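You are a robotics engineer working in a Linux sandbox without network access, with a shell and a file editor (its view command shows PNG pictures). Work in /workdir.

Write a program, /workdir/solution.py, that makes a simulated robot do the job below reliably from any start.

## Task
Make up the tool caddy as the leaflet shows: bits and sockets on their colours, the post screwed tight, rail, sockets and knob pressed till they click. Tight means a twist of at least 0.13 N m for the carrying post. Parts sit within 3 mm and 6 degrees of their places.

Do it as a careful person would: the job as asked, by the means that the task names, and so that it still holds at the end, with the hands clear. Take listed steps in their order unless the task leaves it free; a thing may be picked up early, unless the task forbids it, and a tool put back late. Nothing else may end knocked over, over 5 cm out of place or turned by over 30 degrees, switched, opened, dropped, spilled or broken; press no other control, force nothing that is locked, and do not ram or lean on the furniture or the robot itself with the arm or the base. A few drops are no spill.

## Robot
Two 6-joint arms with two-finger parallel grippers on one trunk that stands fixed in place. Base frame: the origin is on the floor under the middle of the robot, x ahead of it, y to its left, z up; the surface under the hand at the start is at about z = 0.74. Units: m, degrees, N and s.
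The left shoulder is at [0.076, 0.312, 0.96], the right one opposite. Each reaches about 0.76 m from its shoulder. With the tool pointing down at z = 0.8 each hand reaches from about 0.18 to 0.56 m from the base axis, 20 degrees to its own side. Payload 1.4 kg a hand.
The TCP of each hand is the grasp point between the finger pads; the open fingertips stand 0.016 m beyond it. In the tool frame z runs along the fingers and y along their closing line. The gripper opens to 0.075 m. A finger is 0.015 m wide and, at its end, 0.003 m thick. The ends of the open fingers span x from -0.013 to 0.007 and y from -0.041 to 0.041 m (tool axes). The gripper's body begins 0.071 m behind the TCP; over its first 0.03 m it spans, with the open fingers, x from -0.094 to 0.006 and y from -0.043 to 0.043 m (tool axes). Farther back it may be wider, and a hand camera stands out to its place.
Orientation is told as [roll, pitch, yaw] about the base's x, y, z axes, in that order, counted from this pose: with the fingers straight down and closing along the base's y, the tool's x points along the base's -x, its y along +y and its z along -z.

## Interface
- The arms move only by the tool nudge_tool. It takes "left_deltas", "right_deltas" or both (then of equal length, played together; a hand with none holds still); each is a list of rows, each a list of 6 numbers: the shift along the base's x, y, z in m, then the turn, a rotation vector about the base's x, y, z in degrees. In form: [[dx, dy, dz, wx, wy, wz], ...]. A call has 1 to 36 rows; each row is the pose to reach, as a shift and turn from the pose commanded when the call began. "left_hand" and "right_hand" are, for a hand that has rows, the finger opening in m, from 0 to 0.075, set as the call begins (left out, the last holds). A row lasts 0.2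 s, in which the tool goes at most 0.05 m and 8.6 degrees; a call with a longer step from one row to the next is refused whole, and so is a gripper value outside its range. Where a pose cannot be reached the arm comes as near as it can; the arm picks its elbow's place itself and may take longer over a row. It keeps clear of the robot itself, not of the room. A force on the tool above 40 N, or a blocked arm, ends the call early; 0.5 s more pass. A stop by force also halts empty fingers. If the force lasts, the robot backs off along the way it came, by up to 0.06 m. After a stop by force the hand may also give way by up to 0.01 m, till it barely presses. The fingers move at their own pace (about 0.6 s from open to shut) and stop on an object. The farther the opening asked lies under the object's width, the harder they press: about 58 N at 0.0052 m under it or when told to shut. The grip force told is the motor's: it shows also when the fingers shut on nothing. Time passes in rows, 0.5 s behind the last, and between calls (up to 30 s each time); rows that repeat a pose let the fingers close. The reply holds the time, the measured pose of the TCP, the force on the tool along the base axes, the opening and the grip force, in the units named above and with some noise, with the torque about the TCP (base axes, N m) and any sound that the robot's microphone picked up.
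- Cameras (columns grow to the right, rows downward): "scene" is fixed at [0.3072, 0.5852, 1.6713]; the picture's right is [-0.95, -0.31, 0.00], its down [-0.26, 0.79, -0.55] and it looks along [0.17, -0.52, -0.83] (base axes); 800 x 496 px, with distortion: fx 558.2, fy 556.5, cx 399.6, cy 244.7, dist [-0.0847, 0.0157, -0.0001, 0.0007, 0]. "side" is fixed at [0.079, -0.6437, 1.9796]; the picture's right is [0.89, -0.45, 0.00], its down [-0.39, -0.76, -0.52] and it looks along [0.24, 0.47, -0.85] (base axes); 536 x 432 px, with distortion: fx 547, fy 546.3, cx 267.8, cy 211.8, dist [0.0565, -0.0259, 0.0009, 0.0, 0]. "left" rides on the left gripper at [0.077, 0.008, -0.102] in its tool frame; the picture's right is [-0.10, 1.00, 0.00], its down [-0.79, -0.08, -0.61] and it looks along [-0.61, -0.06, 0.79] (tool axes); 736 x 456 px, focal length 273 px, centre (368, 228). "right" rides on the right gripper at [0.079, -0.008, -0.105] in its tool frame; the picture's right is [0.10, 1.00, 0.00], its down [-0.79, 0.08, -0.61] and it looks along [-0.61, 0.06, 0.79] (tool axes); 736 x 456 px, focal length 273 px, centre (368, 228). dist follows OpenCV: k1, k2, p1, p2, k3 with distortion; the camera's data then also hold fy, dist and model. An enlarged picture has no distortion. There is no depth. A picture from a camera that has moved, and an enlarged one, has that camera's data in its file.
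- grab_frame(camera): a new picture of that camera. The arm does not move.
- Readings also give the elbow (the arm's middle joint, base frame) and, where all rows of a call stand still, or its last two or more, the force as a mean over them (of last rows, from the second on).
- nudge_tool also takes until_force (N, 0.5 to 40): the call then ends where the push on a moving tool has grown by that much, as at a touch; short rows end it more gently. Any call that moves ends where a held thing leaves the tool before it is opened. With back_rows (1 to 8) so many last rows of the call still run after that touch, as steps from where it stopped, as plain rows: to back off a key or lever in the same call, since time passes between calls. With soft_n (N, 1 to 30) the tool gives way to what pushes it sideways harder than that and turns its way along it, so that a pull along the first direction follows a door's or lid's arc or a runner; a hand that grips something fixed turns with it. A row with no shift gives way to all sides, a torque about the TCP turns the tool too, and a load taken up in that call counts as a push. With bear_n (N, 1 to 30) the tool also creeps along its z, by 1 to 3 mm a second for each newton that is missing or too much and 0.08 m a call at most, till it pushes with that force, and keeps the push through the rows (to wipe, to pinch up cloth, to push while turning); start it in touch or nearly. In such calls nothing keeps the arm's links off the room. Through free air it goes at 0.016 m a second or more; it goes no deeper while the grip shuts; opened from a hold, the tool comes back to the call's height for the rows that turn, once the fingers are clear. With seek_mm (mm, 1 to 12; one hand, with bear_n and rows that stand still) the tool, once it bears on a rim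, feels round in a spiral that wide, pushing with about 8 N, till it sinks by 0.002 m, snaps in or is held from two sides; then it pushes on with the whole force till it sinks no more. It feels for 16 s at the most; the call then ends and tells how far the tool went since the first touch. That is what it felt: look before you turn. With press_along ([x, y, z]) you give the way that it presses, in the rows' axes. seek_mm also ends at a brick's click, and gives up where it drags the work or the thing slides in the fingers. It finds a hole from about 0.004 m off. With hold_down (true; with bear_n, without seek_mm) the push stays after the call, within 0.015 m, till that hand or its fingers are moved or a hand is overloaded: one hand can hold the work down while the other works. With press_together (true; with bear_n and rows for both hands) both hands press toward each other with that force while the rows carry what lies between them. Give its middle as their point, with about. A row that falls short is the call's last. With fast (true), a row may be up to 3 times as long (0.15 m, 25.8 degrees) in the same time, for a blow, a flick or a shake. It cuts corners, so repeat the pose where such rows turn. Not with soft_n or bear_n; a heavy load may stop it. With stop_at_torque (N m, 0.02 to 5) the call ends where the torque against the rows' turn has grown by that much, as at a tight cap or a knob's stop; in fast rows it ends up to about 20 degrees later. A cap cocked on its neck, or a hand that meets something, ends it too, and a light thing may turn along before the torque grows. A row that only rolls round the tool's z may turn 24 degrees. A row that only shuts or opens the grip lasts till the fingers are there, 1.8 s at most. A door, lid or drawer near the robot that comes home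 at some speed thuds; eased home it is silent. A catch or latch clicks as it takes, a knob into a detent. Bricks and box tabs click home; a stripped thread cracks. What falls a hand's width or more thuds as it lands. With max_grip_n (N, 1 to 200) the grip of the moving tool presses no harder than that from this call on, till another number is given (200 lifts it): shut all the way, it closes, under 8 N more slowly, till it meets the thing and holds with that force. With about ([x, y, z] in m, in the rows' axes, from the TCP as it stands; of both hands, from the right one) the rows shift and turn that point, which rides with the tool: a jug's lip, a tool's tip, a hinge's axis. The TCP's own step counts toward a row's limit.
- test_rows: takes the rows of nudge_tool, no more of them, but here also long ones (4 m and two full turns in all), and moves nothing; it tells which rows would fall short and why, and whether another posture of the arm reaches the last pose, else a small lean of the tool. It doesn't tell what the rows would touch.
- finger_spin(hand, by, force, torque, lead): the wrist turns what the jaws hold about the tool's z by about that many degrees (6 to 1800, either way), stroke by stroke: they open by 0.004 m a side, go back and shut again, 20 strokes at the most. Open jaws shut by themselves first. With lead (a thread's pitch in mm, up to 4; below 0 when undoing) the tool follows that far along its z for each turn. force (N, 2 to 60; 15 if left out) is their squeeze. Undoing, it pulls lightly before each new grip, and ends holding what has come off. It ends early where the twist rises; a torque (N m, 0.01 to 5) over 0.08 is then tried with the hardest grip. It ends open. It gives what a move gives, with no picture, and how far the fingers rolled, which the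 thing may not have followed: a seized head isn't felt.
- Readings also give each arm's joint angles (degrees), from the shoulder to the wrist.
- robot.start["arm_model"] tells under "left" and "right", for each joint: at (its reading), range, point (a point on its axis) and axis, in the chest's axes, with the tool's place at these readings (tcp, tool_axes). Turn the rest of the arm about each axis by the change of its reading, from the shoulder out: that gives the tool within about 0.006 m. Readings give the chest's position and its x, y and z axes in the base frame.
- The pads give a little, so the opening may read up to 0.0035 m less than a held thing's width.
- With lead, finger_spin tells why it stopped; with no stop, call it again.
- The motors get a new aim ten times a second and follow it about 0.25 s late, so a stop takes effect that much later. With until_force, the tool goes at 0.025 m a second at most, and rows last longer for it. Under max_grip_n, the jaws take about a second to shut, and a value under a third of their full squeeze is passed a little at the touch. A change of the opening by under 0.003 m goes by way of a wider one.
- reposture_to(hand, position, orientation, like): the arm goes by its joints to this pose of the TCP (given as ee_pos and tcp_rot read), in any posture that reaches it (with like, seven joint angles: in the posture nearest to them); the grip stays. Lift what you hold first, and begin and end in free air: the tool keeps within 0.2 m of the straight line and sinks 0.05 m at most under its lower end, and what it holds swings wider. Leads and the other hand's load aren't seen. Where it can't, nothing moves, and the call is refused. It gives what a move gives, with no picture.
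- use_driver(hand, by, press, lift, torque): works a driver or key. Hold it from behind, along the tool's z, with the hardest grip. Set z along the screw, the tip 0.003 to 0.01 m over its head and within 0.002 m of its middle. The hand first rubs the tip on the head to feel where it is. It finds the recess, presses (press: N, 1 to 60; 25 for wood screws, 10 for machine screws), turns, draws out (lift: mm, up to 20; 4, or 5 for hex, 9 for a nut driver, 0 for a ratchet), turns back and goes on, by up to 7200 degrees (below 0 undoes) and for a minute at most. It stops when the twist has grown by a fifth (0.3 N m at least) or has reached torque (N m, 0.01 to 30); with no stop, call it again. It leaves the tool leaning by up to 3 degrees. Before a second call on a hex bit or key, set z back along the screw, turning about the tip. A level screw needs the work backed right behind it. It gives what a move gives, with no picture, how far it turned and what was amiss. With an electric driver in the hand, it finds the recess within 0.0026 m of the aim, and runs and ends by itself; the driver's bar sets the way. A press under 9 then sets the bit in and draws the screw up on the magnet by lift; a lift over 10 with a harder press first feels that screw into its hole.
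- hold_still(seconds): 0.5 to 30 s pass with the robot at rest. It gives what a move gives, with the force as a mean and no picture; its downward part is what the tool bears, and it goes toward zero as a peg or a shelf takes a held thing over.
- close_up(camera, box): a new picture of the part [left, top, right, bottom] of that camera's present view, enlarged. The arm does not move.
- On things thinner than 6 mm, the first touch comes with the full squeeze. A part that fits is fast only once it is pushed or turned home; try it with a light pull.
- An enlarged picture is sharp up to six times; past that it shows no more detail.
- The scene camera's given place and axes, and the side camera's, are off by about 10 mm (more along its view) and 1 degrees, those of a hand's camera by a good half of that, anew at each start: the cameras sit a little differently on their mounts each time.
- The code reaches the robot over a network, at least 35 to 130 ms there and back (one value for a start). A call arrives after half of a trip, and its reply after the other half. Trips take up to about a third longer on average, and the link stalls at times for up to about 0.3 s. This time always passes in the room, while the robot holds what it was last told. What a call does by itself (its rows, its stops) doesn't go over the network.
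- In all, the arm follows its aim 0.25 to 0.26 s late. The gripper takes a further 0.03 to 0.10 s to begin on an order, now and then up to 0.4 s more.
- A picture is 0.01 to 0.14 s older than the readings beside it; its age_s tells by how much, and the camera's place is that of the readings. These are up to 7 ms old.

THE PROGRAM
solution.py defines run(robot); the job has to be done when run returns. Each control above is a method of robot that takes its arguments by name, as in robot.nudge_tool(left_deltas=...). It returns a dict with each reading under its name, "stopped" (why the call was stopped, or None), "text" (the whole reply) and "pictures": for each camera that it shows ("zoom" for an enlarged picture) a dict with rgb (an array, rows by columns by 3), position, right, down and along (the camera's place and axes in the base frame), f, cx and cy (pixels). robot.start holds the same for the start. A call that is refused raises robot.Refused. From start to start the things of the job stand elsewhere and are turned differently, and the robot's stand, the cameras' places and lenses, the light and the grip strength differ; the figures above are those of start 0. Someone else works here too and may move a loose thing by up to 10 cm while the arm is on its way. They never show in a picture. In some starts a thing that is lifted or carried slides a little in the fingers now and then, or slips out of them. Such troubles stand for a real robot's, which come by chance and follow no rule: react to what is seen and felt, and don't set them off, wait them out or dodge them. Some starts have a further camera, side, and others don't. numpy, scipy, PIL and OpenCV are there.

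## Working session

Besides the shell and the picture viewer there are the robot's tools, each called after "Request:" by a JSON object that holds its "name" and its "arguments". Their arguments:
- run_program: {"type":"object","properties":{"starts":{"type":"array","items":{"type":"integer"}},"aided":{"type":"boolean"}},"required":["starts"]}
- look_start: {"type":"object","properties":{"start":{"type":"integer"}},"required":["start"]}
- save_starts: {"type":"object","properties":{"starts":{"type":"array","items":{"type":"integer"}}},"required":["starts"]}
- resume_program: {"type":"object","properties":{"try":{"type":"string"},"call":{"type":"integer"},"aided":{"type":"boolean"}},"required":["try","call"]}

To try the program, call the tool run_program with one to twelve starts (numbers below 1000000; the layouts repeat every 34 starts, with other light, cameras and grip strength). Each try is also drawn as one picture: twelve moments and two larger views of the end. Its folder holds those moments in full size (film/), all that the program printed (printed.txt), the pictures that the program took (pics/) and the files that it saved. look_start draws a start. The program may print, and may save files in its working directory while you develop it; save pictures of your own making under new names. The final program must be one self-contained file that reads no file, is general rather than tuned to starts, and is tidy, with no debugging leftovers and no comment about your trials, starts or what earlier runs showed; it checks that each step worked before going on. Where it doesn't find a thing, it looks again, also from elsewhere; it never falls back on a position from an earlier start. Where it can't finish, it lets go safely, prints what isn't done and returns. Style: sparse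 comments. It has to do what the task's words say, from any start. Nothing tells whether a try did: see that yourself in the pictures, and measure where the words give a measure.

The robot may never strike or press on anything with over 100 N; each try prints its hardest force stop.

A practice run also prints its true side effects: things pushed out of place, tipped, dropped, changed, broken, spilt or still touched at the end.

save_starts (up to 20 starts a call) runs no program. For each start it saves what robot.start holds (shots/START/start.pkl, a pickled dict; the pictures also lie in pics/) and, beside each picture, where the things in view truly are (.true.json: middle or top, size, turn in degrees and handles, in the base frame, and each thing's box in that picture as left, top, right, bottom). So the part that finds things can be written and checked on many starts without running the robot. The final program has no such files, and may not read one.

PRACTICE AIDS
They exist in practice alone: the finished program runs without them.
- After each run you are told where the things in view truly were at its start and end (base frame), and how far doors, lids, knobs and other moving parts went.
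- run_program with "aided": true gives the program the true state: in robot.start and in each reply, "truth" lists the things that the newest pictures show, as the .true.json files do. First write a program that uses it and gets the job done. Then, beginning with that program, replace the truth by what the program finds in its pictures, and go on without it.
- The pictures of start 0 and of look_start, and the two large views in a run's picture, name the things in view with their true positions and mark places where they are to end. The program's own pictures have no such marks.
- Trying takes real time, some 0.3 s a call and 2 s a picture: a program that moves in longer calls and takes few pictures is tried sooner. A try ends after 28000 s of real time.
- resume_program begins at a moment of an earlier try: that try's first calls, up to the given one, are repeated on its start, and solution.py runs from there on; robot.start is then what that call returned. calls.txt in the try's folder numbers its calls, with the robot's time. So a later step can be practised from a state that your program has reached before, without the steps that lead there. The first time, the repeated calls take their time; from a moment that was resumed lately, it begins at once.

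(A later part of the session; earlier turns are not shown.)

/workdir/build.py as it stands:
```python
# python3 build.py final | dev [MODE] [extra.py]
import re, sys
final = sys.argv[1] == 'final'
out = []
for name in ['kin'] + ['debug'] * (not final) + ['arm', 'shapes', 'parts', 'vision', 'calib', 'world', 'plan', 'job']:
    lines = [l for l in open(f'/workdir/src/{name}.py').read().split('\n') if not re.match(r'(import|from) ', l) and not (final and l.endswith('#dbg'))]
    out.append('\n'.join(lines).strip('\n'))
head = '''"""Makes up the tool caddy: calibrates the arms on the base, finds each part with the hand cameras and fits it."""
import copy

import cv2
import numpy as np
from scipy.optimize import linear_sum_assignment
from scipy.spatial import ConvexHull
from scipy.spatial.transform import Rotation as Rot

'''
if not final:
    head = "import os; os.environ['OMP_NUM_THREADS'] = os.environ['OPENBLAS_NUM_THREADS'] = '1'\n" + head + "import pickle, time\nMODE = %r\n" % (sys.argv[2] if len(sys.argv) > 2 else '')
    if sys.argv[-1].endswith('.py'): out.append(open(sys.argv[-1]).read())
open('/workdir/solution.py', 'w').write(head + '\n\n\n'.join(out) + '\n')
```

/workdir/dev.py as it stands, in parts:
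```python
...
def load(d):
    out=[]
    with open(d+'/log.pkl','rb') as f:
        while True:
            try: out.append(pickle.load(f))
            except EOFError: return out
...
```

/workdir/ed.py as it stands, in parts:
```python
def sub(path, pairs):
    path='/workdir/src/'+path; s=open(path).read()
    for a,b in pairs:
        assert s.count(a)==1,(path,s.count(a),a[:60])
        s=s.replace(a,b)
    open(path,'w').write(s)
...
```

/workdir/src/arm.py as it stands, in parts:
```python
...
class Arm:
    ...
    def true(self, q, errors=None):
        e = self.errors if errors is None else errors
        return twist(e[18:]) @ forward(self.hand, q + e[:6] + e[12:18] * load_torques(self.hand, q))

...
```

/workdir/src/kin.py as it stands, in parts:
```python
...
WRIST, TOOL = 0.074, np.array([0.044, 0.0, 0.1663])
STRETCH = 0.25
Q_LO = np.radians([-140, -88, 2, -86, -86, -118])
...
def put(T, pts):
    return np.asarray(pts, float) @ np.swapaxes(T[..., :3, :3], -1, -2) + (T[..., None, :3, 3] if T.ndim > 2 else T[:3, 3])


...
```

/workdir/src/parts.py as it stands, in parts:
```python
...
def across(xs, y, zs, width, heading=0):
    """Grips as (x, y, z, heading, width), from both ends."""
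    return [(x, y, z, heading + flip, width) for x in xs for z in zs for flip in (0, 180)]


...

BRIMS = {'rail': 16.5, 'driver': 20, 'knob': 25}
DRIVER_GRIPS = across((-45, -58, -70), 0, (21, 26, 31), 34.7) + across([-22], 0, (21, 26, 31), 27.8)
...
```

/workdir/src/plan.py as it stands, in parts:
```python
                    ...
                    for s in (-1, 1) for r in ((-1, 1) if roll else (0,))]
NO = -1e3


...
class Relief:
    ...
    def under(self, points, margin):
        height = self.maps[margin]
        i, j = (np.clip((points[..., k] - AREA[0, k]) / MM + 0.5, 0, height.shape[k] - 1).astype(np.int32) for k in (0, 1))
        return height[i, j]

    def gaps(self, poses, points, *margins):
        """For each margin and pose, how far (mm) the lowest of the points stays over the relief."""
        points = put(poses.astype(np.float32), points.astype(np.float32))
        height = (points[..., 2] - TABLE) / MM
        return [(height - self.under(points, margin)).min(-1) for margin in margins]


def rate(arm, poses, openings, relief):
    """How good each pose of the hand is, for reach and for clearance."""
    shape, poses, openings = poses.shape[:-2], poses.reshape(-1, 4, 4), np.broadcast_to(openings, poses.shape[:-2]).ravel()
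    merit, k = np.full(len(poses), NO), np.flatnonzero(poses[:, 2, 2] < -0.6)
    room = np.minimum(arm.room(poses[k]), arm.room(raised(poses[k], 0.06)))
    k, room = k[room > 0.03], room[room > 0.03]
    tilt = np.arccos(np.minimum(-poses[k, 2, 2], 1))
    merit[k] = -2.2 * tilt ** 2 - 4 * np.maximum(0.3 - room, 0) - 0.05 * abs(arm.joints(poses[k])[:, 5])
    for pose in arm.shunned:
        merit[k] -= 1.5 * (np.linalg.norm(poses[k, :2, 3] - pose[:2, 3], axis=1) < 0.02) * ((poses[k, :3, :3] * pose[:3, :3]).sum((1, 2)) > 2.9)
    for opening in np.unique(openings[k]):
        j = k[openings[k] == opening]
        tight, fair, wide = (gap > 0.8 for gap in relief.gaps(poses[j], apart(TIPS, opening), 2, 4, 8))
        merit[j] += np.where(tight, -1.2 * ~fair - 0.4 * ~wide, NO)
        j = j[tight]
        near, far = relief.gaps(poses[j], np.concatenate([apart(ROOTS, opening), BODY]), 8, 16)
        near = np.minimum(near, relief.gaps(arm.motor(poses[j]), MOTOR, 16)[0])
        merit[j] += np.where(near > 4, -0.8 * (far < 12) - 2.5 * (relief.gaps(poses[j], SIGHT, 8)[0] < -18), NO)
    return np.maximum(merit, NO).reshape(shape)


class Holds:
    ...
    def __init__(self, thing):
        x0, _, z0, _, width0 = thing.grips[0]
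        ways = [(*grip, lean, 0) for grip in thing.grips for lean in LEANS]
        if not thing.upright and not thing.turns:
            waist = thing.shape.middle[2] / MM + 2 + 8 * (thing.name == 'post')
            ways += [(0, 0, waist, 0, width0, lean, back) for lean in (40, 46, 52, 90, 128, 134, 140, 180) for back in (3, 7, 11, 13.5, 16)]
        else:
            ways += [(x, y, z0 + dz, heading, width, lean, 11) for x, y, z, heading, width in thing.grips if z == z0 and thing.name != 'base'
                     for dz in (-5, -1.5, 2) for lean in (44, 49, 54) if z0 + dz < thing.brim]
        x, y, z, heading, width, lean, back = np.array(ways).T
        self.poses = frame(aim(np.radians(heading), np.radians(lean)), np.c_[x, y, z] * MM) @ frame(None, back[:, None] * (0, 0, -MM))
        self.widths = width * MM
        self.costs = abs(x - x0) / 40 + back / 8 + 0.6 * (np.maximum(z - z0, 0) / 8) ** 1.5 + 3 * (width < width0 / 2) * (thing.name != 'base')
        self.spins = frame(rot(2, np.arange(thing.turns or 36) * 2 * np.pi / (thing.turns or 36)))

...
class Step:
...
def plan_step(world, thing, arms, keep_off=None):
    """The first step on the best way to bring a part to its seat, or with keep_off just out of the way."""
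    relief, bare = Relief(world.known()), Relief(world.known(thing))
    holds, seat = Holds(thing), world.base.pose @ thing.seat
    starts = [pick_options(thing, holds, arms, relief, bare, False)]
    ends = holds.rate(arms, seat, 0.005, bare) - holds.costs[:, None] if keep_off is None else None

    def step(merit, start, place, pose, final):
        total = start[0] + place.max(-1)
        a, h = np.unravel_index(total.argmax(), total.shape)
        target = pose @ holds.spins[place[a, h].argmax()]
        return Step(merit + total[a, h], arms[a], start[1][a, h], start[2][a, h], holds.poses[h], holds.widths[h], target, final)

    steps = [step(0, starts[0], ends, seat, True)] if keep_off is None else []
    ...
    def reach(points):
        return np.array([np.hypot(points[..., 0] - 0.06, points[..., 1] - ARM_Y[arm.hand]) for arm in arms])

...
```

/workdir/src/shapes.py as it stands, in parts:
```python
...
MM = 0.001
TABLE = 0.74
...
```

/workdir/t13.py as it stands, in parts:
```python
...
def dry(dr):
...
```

```bash
cd /workdir; cat src/world.py
```

```text
import copy
import cv2
import numpy as np
from scipy.optimize import linear_sum_assignment
from kin import *
from vision import *
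from calib import *
from debug import *

AREA = np.array([[0.1, -0.8], [1.0, 0.8]])
HOLES = np.array([(x, y, 0) for x in (-54, -18, 18, 54) for y in (-22.5, 22.5)]) * MM
POST_FLANK = [(z, 9) for z in (24, 32, 40, 48, 56)] + [(z, 11.3) for z in (66, 75, 84)]


class Thing:
    """Turns tells how many ways round it looks the same about its z; 0 for a turned body."""

    def __init__(self, name, solids, keys=(), turns=1, grips=()):
        self.name, self.shape, self.keys, self.turns = name, Shape(solids), [NAMES.index(k) for k in keys], turns
        self.brim = BRIMS.get(name, self.shape.hi[2] / MM) - 3
        self.pose, self.grips, self.held, self.fitted = None, grips, False, False

    def at(self, pose):
        twin = copy.copy(self)
        twin.pose = pose
        return twin

    @property
    def middle(self):
        return put(self.pose, self.shape.middle)

    @property
    def upright(self):
        return self.pose[2, 2] > 0.94

    def rests(self, fallen):
        """The ways it can lie on a level floor."""
        tilts = [0] + ([np.pi / 2, np.pi] if fallen else []) + ([-np.pi / 2] if fallen and self.turns else [])
        tilts += [np.radians(55), np.radians(125)] if fallen and self.name == 'knob' else []
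        for tilt in tilts:
            R = rot(0, tilt)
            yaws = np.arange(0, 360 / max(self.turns, 1), 3 if self.turns else 12) if self.turns or 0 < tilt < 3 else [0]
            yield frame(rot(2, np.radians(yaws)) @ R, (0, 0, -(self.shape.ends @ R[2]).min()))


class Part(Thing):
    """Its seat is given on the base. It stands depth mm over the seat when it misses, and rest mm when it is in.
    Bias allows for the give of the fingers, along the hand's heading."""

    def __init__(self, name, solids, keys, turns, grips, seat, depth, snaps=False, carrier=None, rest=0, bias=0):
        super().__init__(name, solids, keys, turns, grips)
        self.seat, self.depth, self.rest = frame(None, np.add(seat, (0, 0, DECK)) * MM), depth, rest
        self.snaps, self.carrier, self.bias = snaps, carrier, bias
        self.fast = self.handled = False
        self.last, self.origin, self.searches, self.refuted = None, None, 0, []

    def lose(self, pose):
        self.pose, self.last, self.searches, self.fitted, self.held = None, pose, 0, False, False


def in_range(points):
    x, y = points[..., 0], points[..., 1]
    return (x > 0.19) & (abs(y) < 0.72) & (np.hypot(x - 0.06, abs(y) - 0.3) < 0.8)


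def cells(step):
    return np.stack(np.meshgrid(*(np.arange(a, b, step) for a, b in AREA.T), indexing='ij'), -1)


def mosaic(views, z, step):
    """The table as seen from straight above."""
    xy = cells(step)
    points, total, weight = np.dstack([xy, np.full(xy.shape[:2], z)]), 0, 1e-9
    for view in views:
        uv = view.project(points)
        w = (view.sees(uv) * ((view.eye[2] - z) / ((points - view.eye) ** 2).sum(-1)) ** 4)[..., None]
        total, weight = total + w * view.sample(uv), weight + w
    return total / weight


def oblong(tone, step, half, band, yaws, sides=4, zone=1):
    """Where the tone best steps down across all the sides of an oblong: merit, x, y, yaw."""
    n = int((np.hypot(*half) + 1.5 * band) / step)
    u = np.stack(np.meshgrid(*[np.arange(-n, n + 1) * step] * 2, indexing='ij'), -1)
    best = (-1,)
    for yaw in np.radians(yaws):
        local, merit = u @ rot(2, yaw)[:2, :2], zone
        for axis, sign in ((0, -1), (1, -1), (1, 1), (0, 1))[:sides]:
            out = sign * local[..., axis] - half[axis]
            kernel = -np.sign(out) * (abs(out) < band) * (abs(local[..., 1 - axis]) < half[1 - axis])
            contrast = cv2.filter2D(tone.astype(np.float32), -1, (2 * kernel / abs(kernel).sum()).astype(np.float32))
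            merit = merit * np.tanh(np.maximum(contrast, 0.01)) ** (1 / sides)
        at = np.unravel_index(merit.argmax(), merit.shape)
        best = max(best, (merit.max(), *(AREA[0] + step * np.array(at)), yaw))
    return best


def agreed(points, colour, views, most):
    """Those of the points, some way apart, at which most views show the paint."""
    hits, seen = np.zeros((2, len(points)))
    for view in views if len(points) else ():
        uv = view.project(points)[None]
        hits += view.sees(uv)[0] * likeness(view.sample(uv), colour)[0]
        seen += view.sees(uv)[0]
    kept = []
    for point in points[np.argsort(-hits / (seen + 1.5))]:
        if len(kept) < most and all(np.linalg.norm(point - other) > 0.008 for other in kept):
            kept.append(point)
    return kept


class World:
    def __init__(self):
        self.base = Thing('base', base_solids(), ('yellow', 'green'), grips=BASE_GRIPS)
        self.block, self.leaflet = Thing('block', block_solids(), turns=2), Thing('leaflet', leaflet_solids())
        self.trays = [Thing('tray', tray_solids()) for _ in range(2)]
        spots = ('yellow', 'orange', 'green')
        self.level = Part('level', level_solids(), ('amber', 'lime'), 2, across((0, -12, 12, -24, 24), 0, (20, 25, 31), 16), (LEVEL_X, POST_Y, 0), 7)
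        self.driver = Part('driver', driver_solids(), ('mint',), 1, DRIVER_GRIPS, (0, DRIVER_Y, 0), 12)
        self.post = Part('post', post_solids(), (), 0, around([80], 22.6), (0, POST_Y, 0), 11, rest=4.5)
        self.knob = Part('knob', knob_solids(), ('brick',), 0, around((23, 31), 38), (0, POST_Y, 90), 10, True, self.post)
        self.rail = Part('rail', rail_solids(), spots, 1, RAIL_GRIPS, (0, RAIL_Y, 0), 8, True)
        self.holder = Part('holder', holder_solids(), spots, 1, across((0, -20, 20, -40, 40), 0, (20, 25, 31), 24), (0, HOLDER_Y, 0), 7)
        self.sockets = [Part(c + ' socket', socket_solids(c), (c,), 0, around((21, 27, 32), 2 * SOCKET_R[c]), (x, RAIL_Y, 10), 9, True, self.rail, bias=-0.7)
                        for c, x in SOCKET_X.items()]
        self.bits = [Part(c + ' bit', bit_solids(c), (c,), 0, around([36], 9.3), (x, HOLDER_Y, 4), 16, False, self.holder)
                     for c, x in BIT_X.items()]
        self.parts = [self.level, self.driver, self.post, self.knob, self.rail, *self.sockets, self.holder, *self.bits]
        self.things = [self.base, self.block, self.leaflet, *self.trays, *self.parts]
        self.table = None

    def known(self, *without):
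        return [t for t in self.things if t.pose is not None and not t.held and t not in without]

    def bodies(self, *without):
        return [(t.shape, t.pose) for t in self.known(self.leaflet, *without)]

    def move_base(self, pose):
        for part in self.parts:
            if part.fitted:
                part.pose = pose @ inv(self.base.pose) @ part.pose
        self.base.pose = pose

    def floor(self, points):
        """The height of what a loose thing would lie on there."""
        z = np.full(len(points), TABLE)
        for thing, top in ((self.trays[0], 4), (self.trays[1], 4), (self.block, 17), (self.base, DECK)):
            if thing.pose is not None:
                z[(abs(put(inv(thing.pose), points)[:, :2]) < thing.shape.hi[:2]).all(1)] = TABLE + top * MM
        return z

    def best_views(self, thing, pose, views, most=4):
        ranked, others = [], self.bodies(thing)
        points = put(pose, thing.shape.middle + 0.4 * (thing.shape.corners() - thing.shape.middle))
        for view in views:
            uv = view.project(points)
            seen, reach = view.sees(uv), np.linalg.norm(points - view.eye, axis=1)
            if seen.any():
                seen &= view.cast(others, view.rays(uv))[0] > reach
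                ranked.append((seen.mean() ** 2 * view.f ** 0.5 / reach.mean(), view))
        return [view for merit, view in sorted(ranked, key=lambda r: -r[0])[:most] if merit > 0]

    def examine(self, thing, pose, views, doubt=4.0, tilt=1.0):
        """Fit a thing near a pose; gives how sure the fit is, and the pose."""
        views = self.best_views(thing, pose, views)
        standing = pose[2, 2] > 0.94
        spread = [doubt, doubt, 1.5 * tilt] if standing else [doubt] * 3
        spread += [tilt, tilt, 0.8 * doubt] if thing.turns else [0.3 * tilt, 0.3 * tilt, 0] if standing else [2 * doubt] * 2 + [0]
        found = fit(views, thing.shape, pose, spread, self.bodies(thing), count=140 if thing.turns else 70)
        paint = 0.7 if thing is self.post else colour_score(views, thing.shape, found.pose[None])[0] if views else 0
        return found.support ** 2 * paint ** 0.5, found.pose

    def fit_base(self, view, about=None):
        """The base in one view. Its long edges fit in wrong places too, so a weak fit is tried against rivals."""
        base = self.base

        def attempt(pose, doubt):
            others = [(t.shape, pose @ inv(base.pose) @ t.pose if t.fitted else t.pose) for t in self.known(base, self.leaflet)]
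            return fit([view], base.shape, pose, [doubt, doubt, 1.2, 0.3, 0.3, doubt / 3], others, about, 200)

        found = attempt(base.pose, 3)
        if found.support < 0.85:
            log('   base first %.2f' % found.support)  #dbg
            merit, guess = guess_base(view, base, [0])
            rivals = [base.pose @ flat(x * MM, y * MM, 0, 0) for x in range(-22, 23, 11) for y in (-10, 0, 10)] + ([guess] if merit > 0.3 else [])
            found = max([found] + [attempt(pose, 5) for pose in rivals], key=lambda f: f.support - 5 / (f.count + 1))
        return found

    def fit_held(self, view, part, hold):
        """A part in the fingers, where it may have slid down or swung round."""
        pad, others = frame(None, (0, 0, 0.008)), self.bodies()

        def attempt(drop, swing, spread):
            pose = raised(view.tool @ pad @ frame(rot(1, np.radians(swing))) @ inv(hold @ pad), -drop * MM)
            return fit([view], part.shape, pose, np.multiply(spread, [1] * 5 + [bool(part.turns)]), others, (hold @ pad)[:3, 3])

        found = attempt(0, 0, [1.5, 0.6, 1.2, 0.4, 1.5, 0.5])
        if found.support < 0.82:
            log('   held first %.2f' % found.support)  #dbg
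            rivals = [attempt(drop, swing, [2.5, 0.6, 2.5, 0.4, 4, 0.5]) for drop in (0, 7, 14, 21) for swing in (0, -10, 10, -22, 22, -36, 36, -52, 52)]
            best = max(rivals, key=lambda f: f.support - 6 / (f.count + 1))
            found = best if best.support > found.support + 0.1 else found
        return found

    def guesses(self, thing, views, fallen):
        """Poses that would put one of the thing's paints on a patch of that paint."""
        points, _, colours = thing.shape.patches()
        poses = [np.zeros((0, 4, 4))]
        for rest in thing.rests(fallen):
            for key in thing.keys:
                own = points[colours == key]
                anchors = [(x * MM, 0, 0.02) for x in (-92, -78, -60, -3)] if thing is self.driver else [own.mean(0)]
                spots = put(rest, np.array(anchors)).swapaxes(0, 1)
                height = spots[0, 0, 2]
                found = [np.zeros((0, 3))]
                for view in views:
                    uv = view.spots(key)
                    found.append(view.ground(uv, self.floor(view.ground(uv, TABLE + 0.01 + height)) + height))
                found = np.concatenate(found)
                found = found[in_range(found)]
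                for shape, pose in self.bodies(thing, self.base, *self.trays):
                    found = found[shape.distance(put(inv(pose), found)) > 0.002]
                found = agreed(found, key, views, 8 if len(rest) > 1 else 60)
                poses += [frame(None, place - spot) @ rest for place in found for spot in spots]
        return np.concatenate(poses)

    def post_guesses(self, fallen):
        poses, last = [], self.post.last
        for rest in list(self.post.rests(fallen and last is not None))[:2]:
            xy = cells(0.003 if len(rest) == 1 else 0.006).reshape(-1, 2)
            xy = xy[in_range(xy)]
            if len(rest) > 1:
                xy = xy[np.linalg.norm(xy - last[:2, 3], axis=1) < 0.18]
            places = np.c_[xy, self.floor(np.c_[xy, xy[:, 0] * 0 + TABLE])]
            poses.append((frame(None, places)[:, None] @ rest).reshape(-1, 4, 4))
        return np.concatenate(poses)

    def find(self, thing, views, fallen=False):
        """Look for a thing all over the table; gives how sure the best find is, and its pose."""
        if thing is self.post:
            poses = self.post_guesses(fallen)
            merit = edge_score(views, POST_FLANK, poses)
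        else:
            poses = self.guesses(thing, views, fallen)
            merit = colour_score(views, thing.shape, poses) if len(poses) else np.zeros(0)
        marks = put(poses, np.array([thing.shape.middle, thing.shape.middle + [0, 0, 0.02]] + [[0.02, 0, 0]] * (thing.turns > 0)))
        top, tries = merit.max(initial=0), []
        while len(tries) < 5 + 3 * fallen + 3 * (thing is self.driver) and merit.max(initial=0) > max(0.5 * top, 0.05):
            k = merit.argmax()
            tries.append((poses[k], (merit[k] / top) ** 0.3))
            merit[np.linalg.norm(marks - marks[k], axis=-1).max(1) < 0.012] = 0
        if thing.handled:
            seat = self.base.pose @ thing.seat
            tries += [(pose, 1) for pose in (thing.origin, seat, raised(seat, thing.depth * MM / 2), raised(seat, thing.depth * MM))]
        best = (0, None)
        for pose, weight in tries:
            sure, pose = self.examine(thing, pose, views)
            sure *= weight * 0.7 ** sum(np.linalg.norm((pose - other)[:3, 3]) < 0.012 for other in thing.refuted[1:])
            sure *= 1 if pose[2, 2] > 0.94 else 0.8
            if thing.last is not None:
                sure *= np.interp(np.linalg.norm((pose - thing.last)[:2, 3]), (0.13, 0.3), (1, 0.5))
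            if sure > best[0] and not self.overlaps(thing, pose):
                best = sure, pose
        return best

    def overlaps(self, thing, pose):
        points = put(pose, thing.shape.patches()[0])
        return any((shape.distance(put(inv(at), points)) < -0.0025).mean() > 0.1 for shape, at in self.bodies(thing, *self.mates(thing)))

    def mates(self, part):
        """The things that a part may stand in."""
        return [part.carrier] * part.handled + [self.block] * (part in self.bits)

    def map_table(self, views):
        """The bare wood, the trays, the bit block and the leaflet."""
        step = 0.004
        picture = mosaic(views, TABLE + 0.008, step)
        warmth = 5 * (picture[..., 0] - picture[..., 2]) / (picture.sum(-1) + 1)
        places = np.dstack([cells(step), np.full(warmth.shape, TABLE)]).reshape(-1, 3)
        self.table = warmth > 0.3
        for thing in (*self.trays, self.block):
            thing.pose = None

        def cold():
            taken = (self.floor(places).reshape(warmth.shape) > TABLE) | (picture.sum(-1) < 5)
            return -np.where(taken, np.median(warmth[self.table]), warmth)

        def within(middle, half):
            return (abs(cells(step) - middle) < half).all(-1)

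        for tray in self.trays:
            merit, x, y, yaw = oblong(cold(), step, (0.128, 0.118), 0.014, range(-16, 17, 4), 4, within((0.55, 0), (0.22, 0.5)))
            log('tray %.2f' % merit)  #dbg
            if merit > 0.15:
                tray.pose = fit(views, tray.shape, flat(x, y, TABLE, yaw), [4, 4, 0, 0, 0, 1.5], count=60).pose
        merit, x, y, yaw = oblong(cold(), step, (0.03, 0.22), 0.035, range(-20, 21, 4), 3, within((0.8, 0), (0.22, 0.36)))
        log('leaflet %.2f' % merit)  #dbg
        self.leaflet.pose = flat(x, y, TABLE, yaw) @ frame(None, (-0.03, 0, 0)) if merit > 0.12 else None
        in_tray = abs(self.floor(places) - TABLE - 0.004).reshape(warmth.shape) < MM
        merit, x, y, yaw = oblong(warmth * in_tray, step, (0.07, 0.037), 0.01, range(0, 180, 6))
        log('block %.2f' % merit)  #dbg
        if merit > 0.2:
            self.block.pose = self.examine(self.block, flat(x, y, TABLE + 0.004, yaw), views, tilt=0.1)[1]

    def find_bits(self, bits, views):
        """Tell which bit stands in which hole of the block."""
        poses = flat(*self.block.pose[:2, 3], TABLE + 0.004, yaw_of(self.block.pose)) @ frame(None, HOLES)
        views = self.best_views(self.block, self.block.pose, views, 6)
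        merit = np.array([colour_score(views, bit.shape, poses) for bit in bits])
        log('bits', merit.max(1).round(2), np.sort(merit, 1)[:, -2].round(2))  #dbg
        for i, k in zip(*linear_sum_assignment(-np.log(merit + 0.05))):
            if merit[i, k] > 0.1 and all(np.linalg.norm((poses[k] - other)[:3, 3]) > 0.008 for other in bits[i].refuted[1:]):
                bits[i].pose = poses[k]

    def take_stock(self, views):
        """Find all that is loose; a thing that these views miss is left where it was last seen."""
        loose = [part for part in (self.holder, self.rail, self.driver, self.level, self.knob, *self.sockets, self.post, *self.bits)
                 if not part.fitted and not part.held]
        before = [part.pose for part in loose]
        for part in loose:
            part.pose = None
        self.map_table(views)
        bits = [bit for bit in self.bits if not bit.handled]
        if bits and self.block.pose is not None:
            self.find_bits(bits, views)
        for part, was in zip(loose, before):
            if part.pose is None:
                sure, pose = self.find(part, views, part.handled or part.searches > 0)
                part.pose = pose if sure > 0.2 else was
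                log('found', part.name, '%.2f' % sure, '' if pose is None else pose[:3, 2:].T.round(3).ravel())  #dbg
            part.searches += part.pose is None
            part.fitted = part.handled and self.at_seat(part, part.pose)
        if self.leaflet.pose is not None:
            points = np.concatenate([put(inv(self.leaflet.pose) @ thing.pose, thing.shape.corners()) for thing in self.known(self.leaflet)])
            overlap = points[abs(points[:, 1]) < 0.24, 0].max(initial=-1) + 0.02
            self.leaflet.pose = self.leaflet.pose @ frame(None, (np.clip(overlap, 0, 0.08), 0, 0))

    def at_seat(self, part, pose):
        if pose is None:
            return False
        off = inv(self.base.pose @ part.seat) @ pose
        turned = abs(wrap(yaw_of(off) * part.turns)) / max(part.turns, 1)
        slack = 1.5 * (part in self.bits)
        return np.hypot(*off[:2, 3]) / MM < 4 + slack and -7 < off[2, 3] / MM < 3 + slack + part.rest and off[2, 2] > np.cos(0.1) and turned < 0.1
```

```bash
cd /workdir; ls shots | tr '\n' ' '; ls shots/14 shots/14/pics; python3 -c "
import json
d=json.load(open('shots/14/pics/000_scene.true.json'))
print(type(d)); 
for t in (d if isinstance(d,list) else d.get('things',d)): print(str(t)[:200])
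"; cat t7.py
```

```text
0 1 10 11 12 13 14 15 16 17 18 19 2 20 21 22 23 24 25 26 27 28 29 3 30 31 32 33 4 5 6 7 8 9 shots/14:
pics
start.pkl

shots/14/pics:
000_left.json
000_left.png
000_left.true.json
000_right.json
000_right.png
000_right.true.json
000_scene.json
000_scene.png
000_scene.true.json
000_side.json
000_side.png
000_side.true.json
<class 'dict'>
{'name': 'caddy base', 'centre': [0.518, -0.072, 0.757], 'size': [0.25, 0.196, 0.034], 'yaw': -90.0, 'tilt': 0, 'foot_top_z': [0.74, 0.774], 'box': [357, 222, 482, 339]}
{'name': 'bit holder', 'centre': [0.539, 0.228, 0.754], 'size': [0.19, 0.024, 0.02], 'yaw': 96.0, 'tilt': 0, 'foot_top_z': [0.744, 0.764], 'box': [467, 166, 499, 223]}
{'name': 'red ringed bit', 'centre': [0.446, 0.172, 0.769], 'size': [0.01, 0.01, 0.05], 'yaw': -87.0, 'tilt': 0, 'foot_top_z': [0.744, 0.794], 'box': [441, 183, 445, 194]}
{'name': 'orange ringed bit', 'centre': [0.489, 0.21, 0.769], 'size': [0.01, 0.01, 0.05], 'yaw': -87.0, 'tilt': 0, 'foot_top_z': [0.744, 0.794], 'box': [462, 180, 466, 190]}
{'name': 'yellow ringed bit', 'centre': [0.44, 0.28, 0.769], 'size': [0.01, 0.01, 0.05], 'yaw': -87.0, 'tilt': 0, 'foot_top_z': [0.744, 0.794], 'box': [457, 158, 461, 167]}
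{'name': 'green ringed bit', 'centre': [0.487, 0.246, 0.769], 'size': [0.01, 0.01, 0.05], 'yaw': -87.0, 'tilt': 0, 'foot_top_z': [0.744, 0.794], 'box': [467, 171, 472, 182]}
{'name': 'blue ringed bit', 'centre': [0.491, 0.174, 0.769], 'size': [0.01, 0.01, 0.05], 'yaw': -87.0, 'tilt': 0, 'foot_top_z': [0.744, 0.794], 'box': [457, 189, 461, 200]}
{'name': 'purple ringed bit', 'centre': [0.442, 0.244, 0.769], 'size': [0.01, 0.01, 0.05], 'yaw': -87.0, 'tilt': 0, 'foot_top_z': [0.744, 0.794], 'box': [452, 166, 456, 176]}
{'name': 'white ringed bit', 'centre': [0.485, 0.282, 0.769], 'size': [0.01, 0.01, 0.05], 'yaw': -87.0, 'tilt': 0, 'foot_top_z': [0.744, 0.794], 'box': [473, 162, 477, 173]}
{'name': 'black ringed bit', 'centre': [0.444, 0.208, 0.769], 'size': [0.01, 0.01, 0.05], 'yaw': -87.0, 'tilt': 0, 'foot_top_z': [0.744, 0.794], 'box': [446, 174, 450, 185]}
{'name': 'pocket level', 'centre': [0.615, 0.284, 0.755], 'size': [0.075, 0.016, 0.022], 'yaw': 63.0, 'tilt': 0, 'foot_top_z': [0.744, 0.766], 'box': [505, 180, 532, 200]}
{'name': 'bit driver', 'centre': [0.518, -0.421, 0.757], 'size': [0.035, 0.205, 0.027], 'yaw': -90.0, 'tilt': 0, 'foot_top_z': [0.744, 0.771], 'box': [291, 374, 380, 435]}
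{'name': 'socket rail', 'centre': [0.518, -0.269, 0.753], 'size': [0.21, 0.024, 0.019], 'yaw': 0.0, 'tilt': 0, 'foot_top_z': [0.744, 0.763], 'box': [333, 317, 421, 373]}
{'name': 'red ringed socket', 'centre': [0.362, -0.114, 0.754], 'size': [0.017, 0.017, 0.028], 'yaw': 160.0, 'tilt': 0, 'foot_top_z': [0.74, 0.768], 'box': [351, 253, 359, 265]}
{'name': 'orange ringed socket', 'centre': [0.797, -0.309, 0.754], 'size': [0.018, 0.018, 0.028], 'yaw': -142.0, 'tilt': 0, 'foot_top_z': [0.74, 0.768], 'box': [483, 423, 495, 435]}
{'name': 'yellow ringed socket', 'centre': [0.647, -0.179, 0.754], 'size': [0.019, 0.019, 0.028], 'yaw': -151.0, 'tilt': 0, 'foot_top_z': [0.74, 0.768], 'box': [444, 331, 455, 344]}
# planner dry run over all layouts from the truth
from off import *
from plan import *
TN={'level':'pocket level','driver':'bit driver','rail':'socket rail','holder':'bit holder'}
import pickle
A,V=getrun('runs/010_start1',0); arms=list(A.values())
def build(s):
    W=World(); T=truth(s); rng=np.random.default_rng(s); W.table=np.ones(cells(.004).shape[:2],bool)
    W.base.pose=tpose(T['caddy base'])
    for t in W.parts:
        n=TN.get(t.name,t.name.replace(' ',' ringed '))
        if n in T: t.pose=tpose(T[n],90*(t.name=='driver'))
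    c=np.mean([b.pose[:3,3] for b in W.bits if b.pose is not None],0); W.block.pose=flat(c[0],c[1],.744,np.pi/2)
    W.trays[0].pose=flat(c[0]+.063,c[1]-.01,.74,0); W.trays[1].pose=flat(c[0]+.063,c[1]-.568,.74,0)
    W.post.pose=flat(c[0]+.135,c[1]-.535,.744,0)
    W.leaflet.pose=flat(max([.73]+[put(t.pose,t.shape.corners())[:,0].max()+.01 for t in W.known() if abs(t.middle[1]-c[1]+.29)<.21]),c[1]-.29,.74,0)
    for t in W.parts:
        while t.pose is None:
            p=np.r_[rng.uniform(.33,.72),rng.uniform(-.55,0),0]; R=Relief(W.known()); p[2]=W.floor(p[None])[0]
            if p[2]<.75 and np.hypot(p[0]-.06,p[1]+.3)<.66 and (R.under(p+footprint(t),8)==round((p[2]-.74)*1e3)).all(): t.pose=frame(None,p)
    return W
def lean(T): return np.degrees(np.arccos(min(1,-T[2,2])))
def say(st): return '%s%.1f/%d%s'%(st.arm.hand[0],st.merit,lean(st.grasp),'' if st.final else '>')
if __name__=='__main__':
  for s in map(int,sys.argv[1:]):
    t0=time.time(); W=build(s); st,bl=plan_drag(W,arms); o='%d base %.2f %.2f %d'%(s,*W.base.pose[:2,3],np.degrees(yaw_of(W.base.pose)))
    if st:
        o+=' -> %.2f %.2f %s %s'%(*st.target[:2,3],say(st),[b.name for b in bl])
        for b in bl:
            off=Relief([type('T',(),dict(pose=p,shape=W.base.shape)) for p in between(W.base.pose,st.target,4)])
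            s2=plan_step(W,b,arms,off); o+=' '+(say(s2) if s2 else 'NONE')
            if s2: b.pose=s2.target
        W.move_base(st.target)
    o+=' |'
    for t in W.parts:
        o+=' '+t.name[:3]+':'
        if t is W.post and '-v' in sys.argv: pass
        for k in range(4):
            st=plan_step(W,t,arms)
            if st is None: o+='NONE'; break
            o+=say(st); t.pose=st.target
            if st.final: break
        t.pose=W.base.pose@t.seat; t.fitted=True
    print(o,'%.0fs'%(time.time()-t0),flush=True)
```

View /workdir/shots/14/pics/000_scene.png

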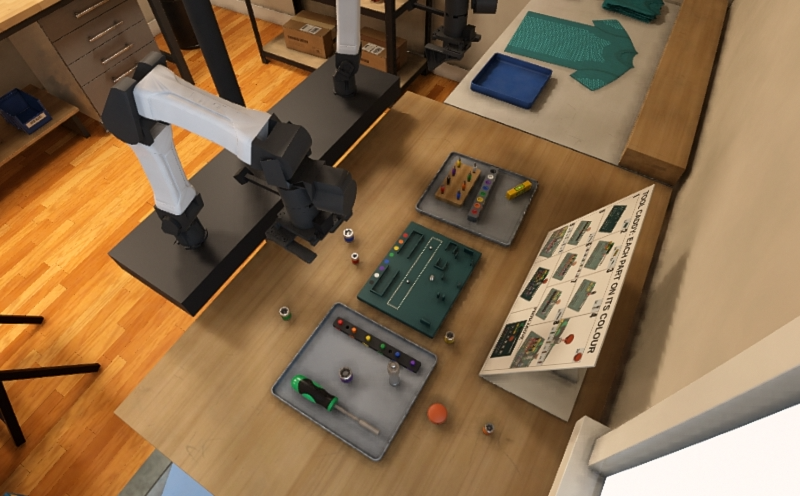

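```bash
cd /workdir; cat > e1.py <<'E'
from ed import *
sub('src/plan.py', [
("np.flatnonzero(poses[:, 2, 2] < -0.6)", "np.flatnonzero(poses[:, 2, 2] < -0.45)"),
("merit[j] += np.where(near > 4, -0.8 * (far < 12) -", "merit[j] += np.where(near > 1.5, -2 * (near < 4) - 0.8 * (far < 12) -"),
("""            ways += [(x, y, z0 + dz, heading, width, lean, 11) for x, y, z, heading, width in thing.grips if z == z0 and thing.name != 'base'
                     for dz in (-5, -1.5, 2) for lean in (44, 49, 54) if z0 + dz < thing.brim]
""", """            ways += [(x, y, thing.brim - drop, heading, width, lean, back) for x, y, z, heading, width in thing.grips if z == z0 and thing.name != 'base'
                     for drop in (7, 3.5, 0) for lean, back in FAR]
"""),
("NO = -1e3\n", "# Lean and how far short of the middle the fingers grip, for what is almost out of reach.\nFAR = ((44, 11), (49, 11), (54, 11), (54, 14), (57, 14), (60, 14))\nNO = -1e3\n"),
("        self.widths = width * MM\n", "        self.widths, self.makeshift = width * MM, back > 0\n"),
("bare) - holds.costs[:, None] if keep_off is None else None", "bare) - (holds.costs + 5 * holds.makeshift)[:, None] if keep_off is None else None"),
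])
sub('src/kin.py', [("STRETCH = 0.25", "STRETCH = 0.2")])
sub('src/parts.py', [("BRIMS = {'rail': 16.5, 'driver': 20, 'knob': 25}", "BRIMS = {'rail': 13, 'driver': 22, 'knob': 25, 'post': 88, 'bit': 39}")])
E
cat ed.py; grep -n "brim" src/*.py
```

```text
def sub(path, pairs):
    path='/workdir/src/'+path; s=open(path).read()
    for a,b in pairs:
        assert s.count(a)==1,(path,s.count(a),a[:60])
        s=s.replace(a,b)
    open(path,'w').write(s)
def block(path,start,end,new):
    path='/workdir/src/'+path; s=open(path).read(); i=s.index(start); j=s.index(end,i) if end else len(s)
    open(path,'w').write(s[:i]+new+s[j:])
src/plan.py:97:                     for dz in (-5, -1.5, 2) for lean in (44, 49, 54) if z0 + dz < thing.brim]
src/world.py:20:        self.brim = BRIMS.get(name, self.shape.hi[2] / MM) - 3
```

```bash
cd /workdir; cat > e1.py <<'E'
from ed import *
sub('plan.py', [
("np.flatnonzero(poses[:, 2, 2] < -0.6)", "np.flatnonzero(poses[:, 2, 2] < -0.45)"),
("merit[j] += np.where(near > 4, -0.8 * (far < 12) -", "merit[j] += np.where(near > 1.5, -2 * (near < 4) - 0.8 * (far < 12) -"),
("""            ways += [(x, y, z0 + dz, heading, width, lean, 11) for x, y, z, heading, width in thing.grips if z == z0 and thing.name != 'base'
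                     for dz in (-5, -1.5, 2) for lean in (44, 49, 54) if z0 + dz < thing.brim]
""", """            ways += [(x, y, min(z0 + 4, thing.brim) - drop, heading, width, lean, back) for x, y, z, heading, width in thing.grips
                     if z == z0 and thing.name != 'base' for drop in (0, 3.5, 7) for lean, back in FAR]
"""),
("NO = -1e3\n", "# Lean, and how far short of the middle the fingers grip, for what is almost out of reach.\nFAR = ((44, 11), (49, 11), (54, 11), (54, 14), (57, 14), (60, 14))\nNO = -1e3\n"),
("        self.widths = width * MM\n", "        self.widths, self.makeshift = width * MM, back > 0\n"),
("bare) - holds.costs[:, None] if keep_off is None else None", "bare) - (holds.costs + 5 * holds.makeshift)[:, None] if keep_off is None else None"),
])
sub('kin.py', [("STRETCH = 0.25", "STRETCH = 0.2")])
sub('world.py', [("across((0, -12, 12, -24, 24), 0, (20, 25, 31), 16)", "across((0, -12, 12, -24, 24, -31, 31), 0, (20, 25, 31), 16)")])
E
python3 e1.py; python3 t13.py runs/027_*
```

```text
102(0) drag [-0.07  0.02] l-0.6/0> | lev:l-9.5/46>l-0.8/7 dri:LOST screw:l-2.5/0 kno:r-4.2/47 rai:r-5.5/7>l-1.9/0 ora:r-4.2/46 22s
103(1) drag [-0.1   0.03] r-0.5/0> | lev:l-5.0/45 dri:r-3.4/0>r-0.4/0 screw:r-0.8/0 kno:r-4.2/46 rai:r-4.4/7 yel:r-5.9/36>r-1.2/0 blu:r-5.0/47 pur:r-4.7/42 hol:l-10.4/48>l-1.0/7 31s
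104(2) drag [-0.09  0.01] r-0.7/0> rair-2.6/0> orar-2.9/0> | lev:l-9.8/42>r-0.7/7 screw:r-1.7/0 red:r-4.3/46 yel:r-9.7/48>r-1.7/7 blu:r-3.8/47 32s
105(3) drag [-0.04  0.  ] r-0.9/0> | lev:l-3.2/29 screw:r-2.4/0 kno:r-3.2/41 rai:r-19.5/46>r-5.8/15 hol:l-5.4/12>l-1.3/7 26s
106(4) drag [-0.14  0.07] l-0.5/7> levl-3.9/22> oral-2.9/0> grer-2.9/0> | screw:l-1.5/0 rai:r-6.8/24 yel:r-5.9/46 bla:l-3.2/29 26s
107(5) drag [-0.13 -0.02] r-0.7/7> yell-2.9/0> grer-2.9/0> | dri:r-4.4/0>r-1.7/22 screw:r-2.3/0 rai:r-5.8/7>r-1.4/0 ora:r-9.4/49>r-0.5/7 blu:r-4.3/47 pur:r-7.6/49>r-0.4/0 hol:l-8.9/25>r-0.9/0 35s
108(6) drag [0.04 0.  ] l-0.8/7> | lev:l-5.8/12>l-1.0/7 screw:r-1.5/0 rai:r-4.9/7 gre:r-5.8/47 bla:l-5.2/22 30s
109(7) drag [-0.07 -0.02] r-0.6/0> purr-2.9/0> | lev:r-12.9/50>r-1.0/7 screw:r-2.3/0 kno:r-3.9/46 rai:r-5.7/8>r-1.7/7 33s
```

```bash
cd /workdir; free -m; nproc; cat /sys/fs/cgroup/memory.max 2>/dev/null; cat src/debug.py; cat > mem.py <<'E'
import resource,sys
from t13 import *
print(resource.getrusage(resource.RUSAGE_SELF).ru_maxrss/1e3)
dry(sys.argv[1]); print(resource.getrusage(resource.RUSAGE_SELF).ru_maxrss/1e3)
E
python3 mem.py runs/027_start105
```

```text
               total        used        free      shared  buff/cache   available
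Mem:            3987         358        3576          13         278        3628
Swap:              0           0           0
2
import numpy as np, pickle, time
from kin import *
np.set_printoptions(precision=4, suppress=True, linewidth=170)
class LOG: file = None; robot = None; n0 = 0; job = None; looked = False
def log(*a):
    if LOG.file: print('%4d' % (LOG.robot.n + LOG.n0), *a, file=LOG.file, flush=True)
def sh(T): return (small(T) * np.repeat([1e3, 57.3], 3)).round(1)
def keep(tag, **kw):
    if LOG.file:
        with open('keep.pkl', 'ab') as f: pickle.dump((LOG.robot.n + LOG.n0, tag, kw), f)
def checkpoint(J, tag=''):
    if not LOG.file: return
    n = J.robot.n + LOG.n0
    S = dict(n=n, table=J.world.table, things=[{k: v for k, v in t.__dict__.items() if k in ('pose', 'fitted', 'handled', 'refuted', 'last', 'fast', 'origin')} for t in J.world.things],
             out=J.arms.index(J.out) if J.out else None, arms=[{k: v for k, v in a.__dict__.items() if k not in ('robot', 'reply', 'grasp')} for a in J.arms])
    pickle.dump(S, open(f'ck_{n}.pkl', 'wb')); log('==', tag, 't=%.0f' % max(a.reply['clock'] for a in J.arms), 'cpu=%.0f' % time.process_time(), 'MB=%d' % (__import__('resource').getrusage(0).ru_maxrss / 1000))
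class Rec:
    def __init__(s, robot):
        s._r = robot; s.start = robot.start; s.Refused = robot.Refused; s.n = 0; s._f = open('log.pkl', 'wb'); s._put('start', {}, robot.start)
        LOG.file = open('dbg.txt', 'w'); LOG.robot = s; s.truth = robot.start.get('truth')
    def _put(s, name, kw, r):
        d = {k: v for k, v in r.items() if k != 'pictures'}
        d['pictures'] = {c: {k: v for k, v in p.items() if k != 'rgb'} for c, p in r.get('pictures', {}).items()}
        pickle.dump((s.n, name, kw, d), s._f); s._f.flush()
    def __getattr__(s, name):
        def call(**kw):
            if LOG.looked and LOG.job: keep('state', poses=[t.pose for t in LOG.job.world.things], errors=[a.errors for a in LOG.job.arms], grasps=[a.grasp and (a.grasp.thing.name, a.grasp.hold) for a in LOG.job.arms])
            LOG.looked = name == 'close_up'
            r = getattr(s._r, name)(**kw); s.n += 1; s._put(name, kw, r); return r
        return call
94.132
105(3) drag [-0.04  0.  ] r-0.9/0> | lev:l-3.2/29 screw:r-2.4/0 kno:r-3.2/41 rai:r-19.5/46>r-5.8/15 hol:l-5.4/12>l-1.3/7 30s
246.304
```

```bash
cd /workdir; grep -h "==" runs/029_start102/dbg.txt | sed -n '1p;$p'; python3 - <<'E'
from ed import *
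sub('plan.py', [("""        points = put(poses.astype(np.float32), points.astype(np.float32))
        height = (points[..., 2] - TABLE) / MM
        return [(height - self.under(points, margin)).min(-1) for margin in margins]
""","""        gaps = []
        for some in np.array_split(poses, len(poses) // 200 + 1):
            placed = put(some, points)
            gaps.append([((placed[..., 2] - TABLE) / MM - self.under(placed, margin)).min(-1) for margin in margins])
        return np.concatenate(gaps, 1)
""")])
E
python3 mem.py runs/027_start105; python3 build.py dev; python3 -c "import solution"
```

```text
  64 == survey t=82 cpu=45 MB=258
 933 == black bit t=1464 cpu=110 MB=258
94.12
105(3) drag [-0.04  0.  ] r-0.9/0> | lev:l-3.2/29 screw:r-2.4/0 kno:r-3.2/41 rai:r-19.5/46>r-5.8/15 hol:l-5.4/12>l-1.3/7 24s
140.104
```

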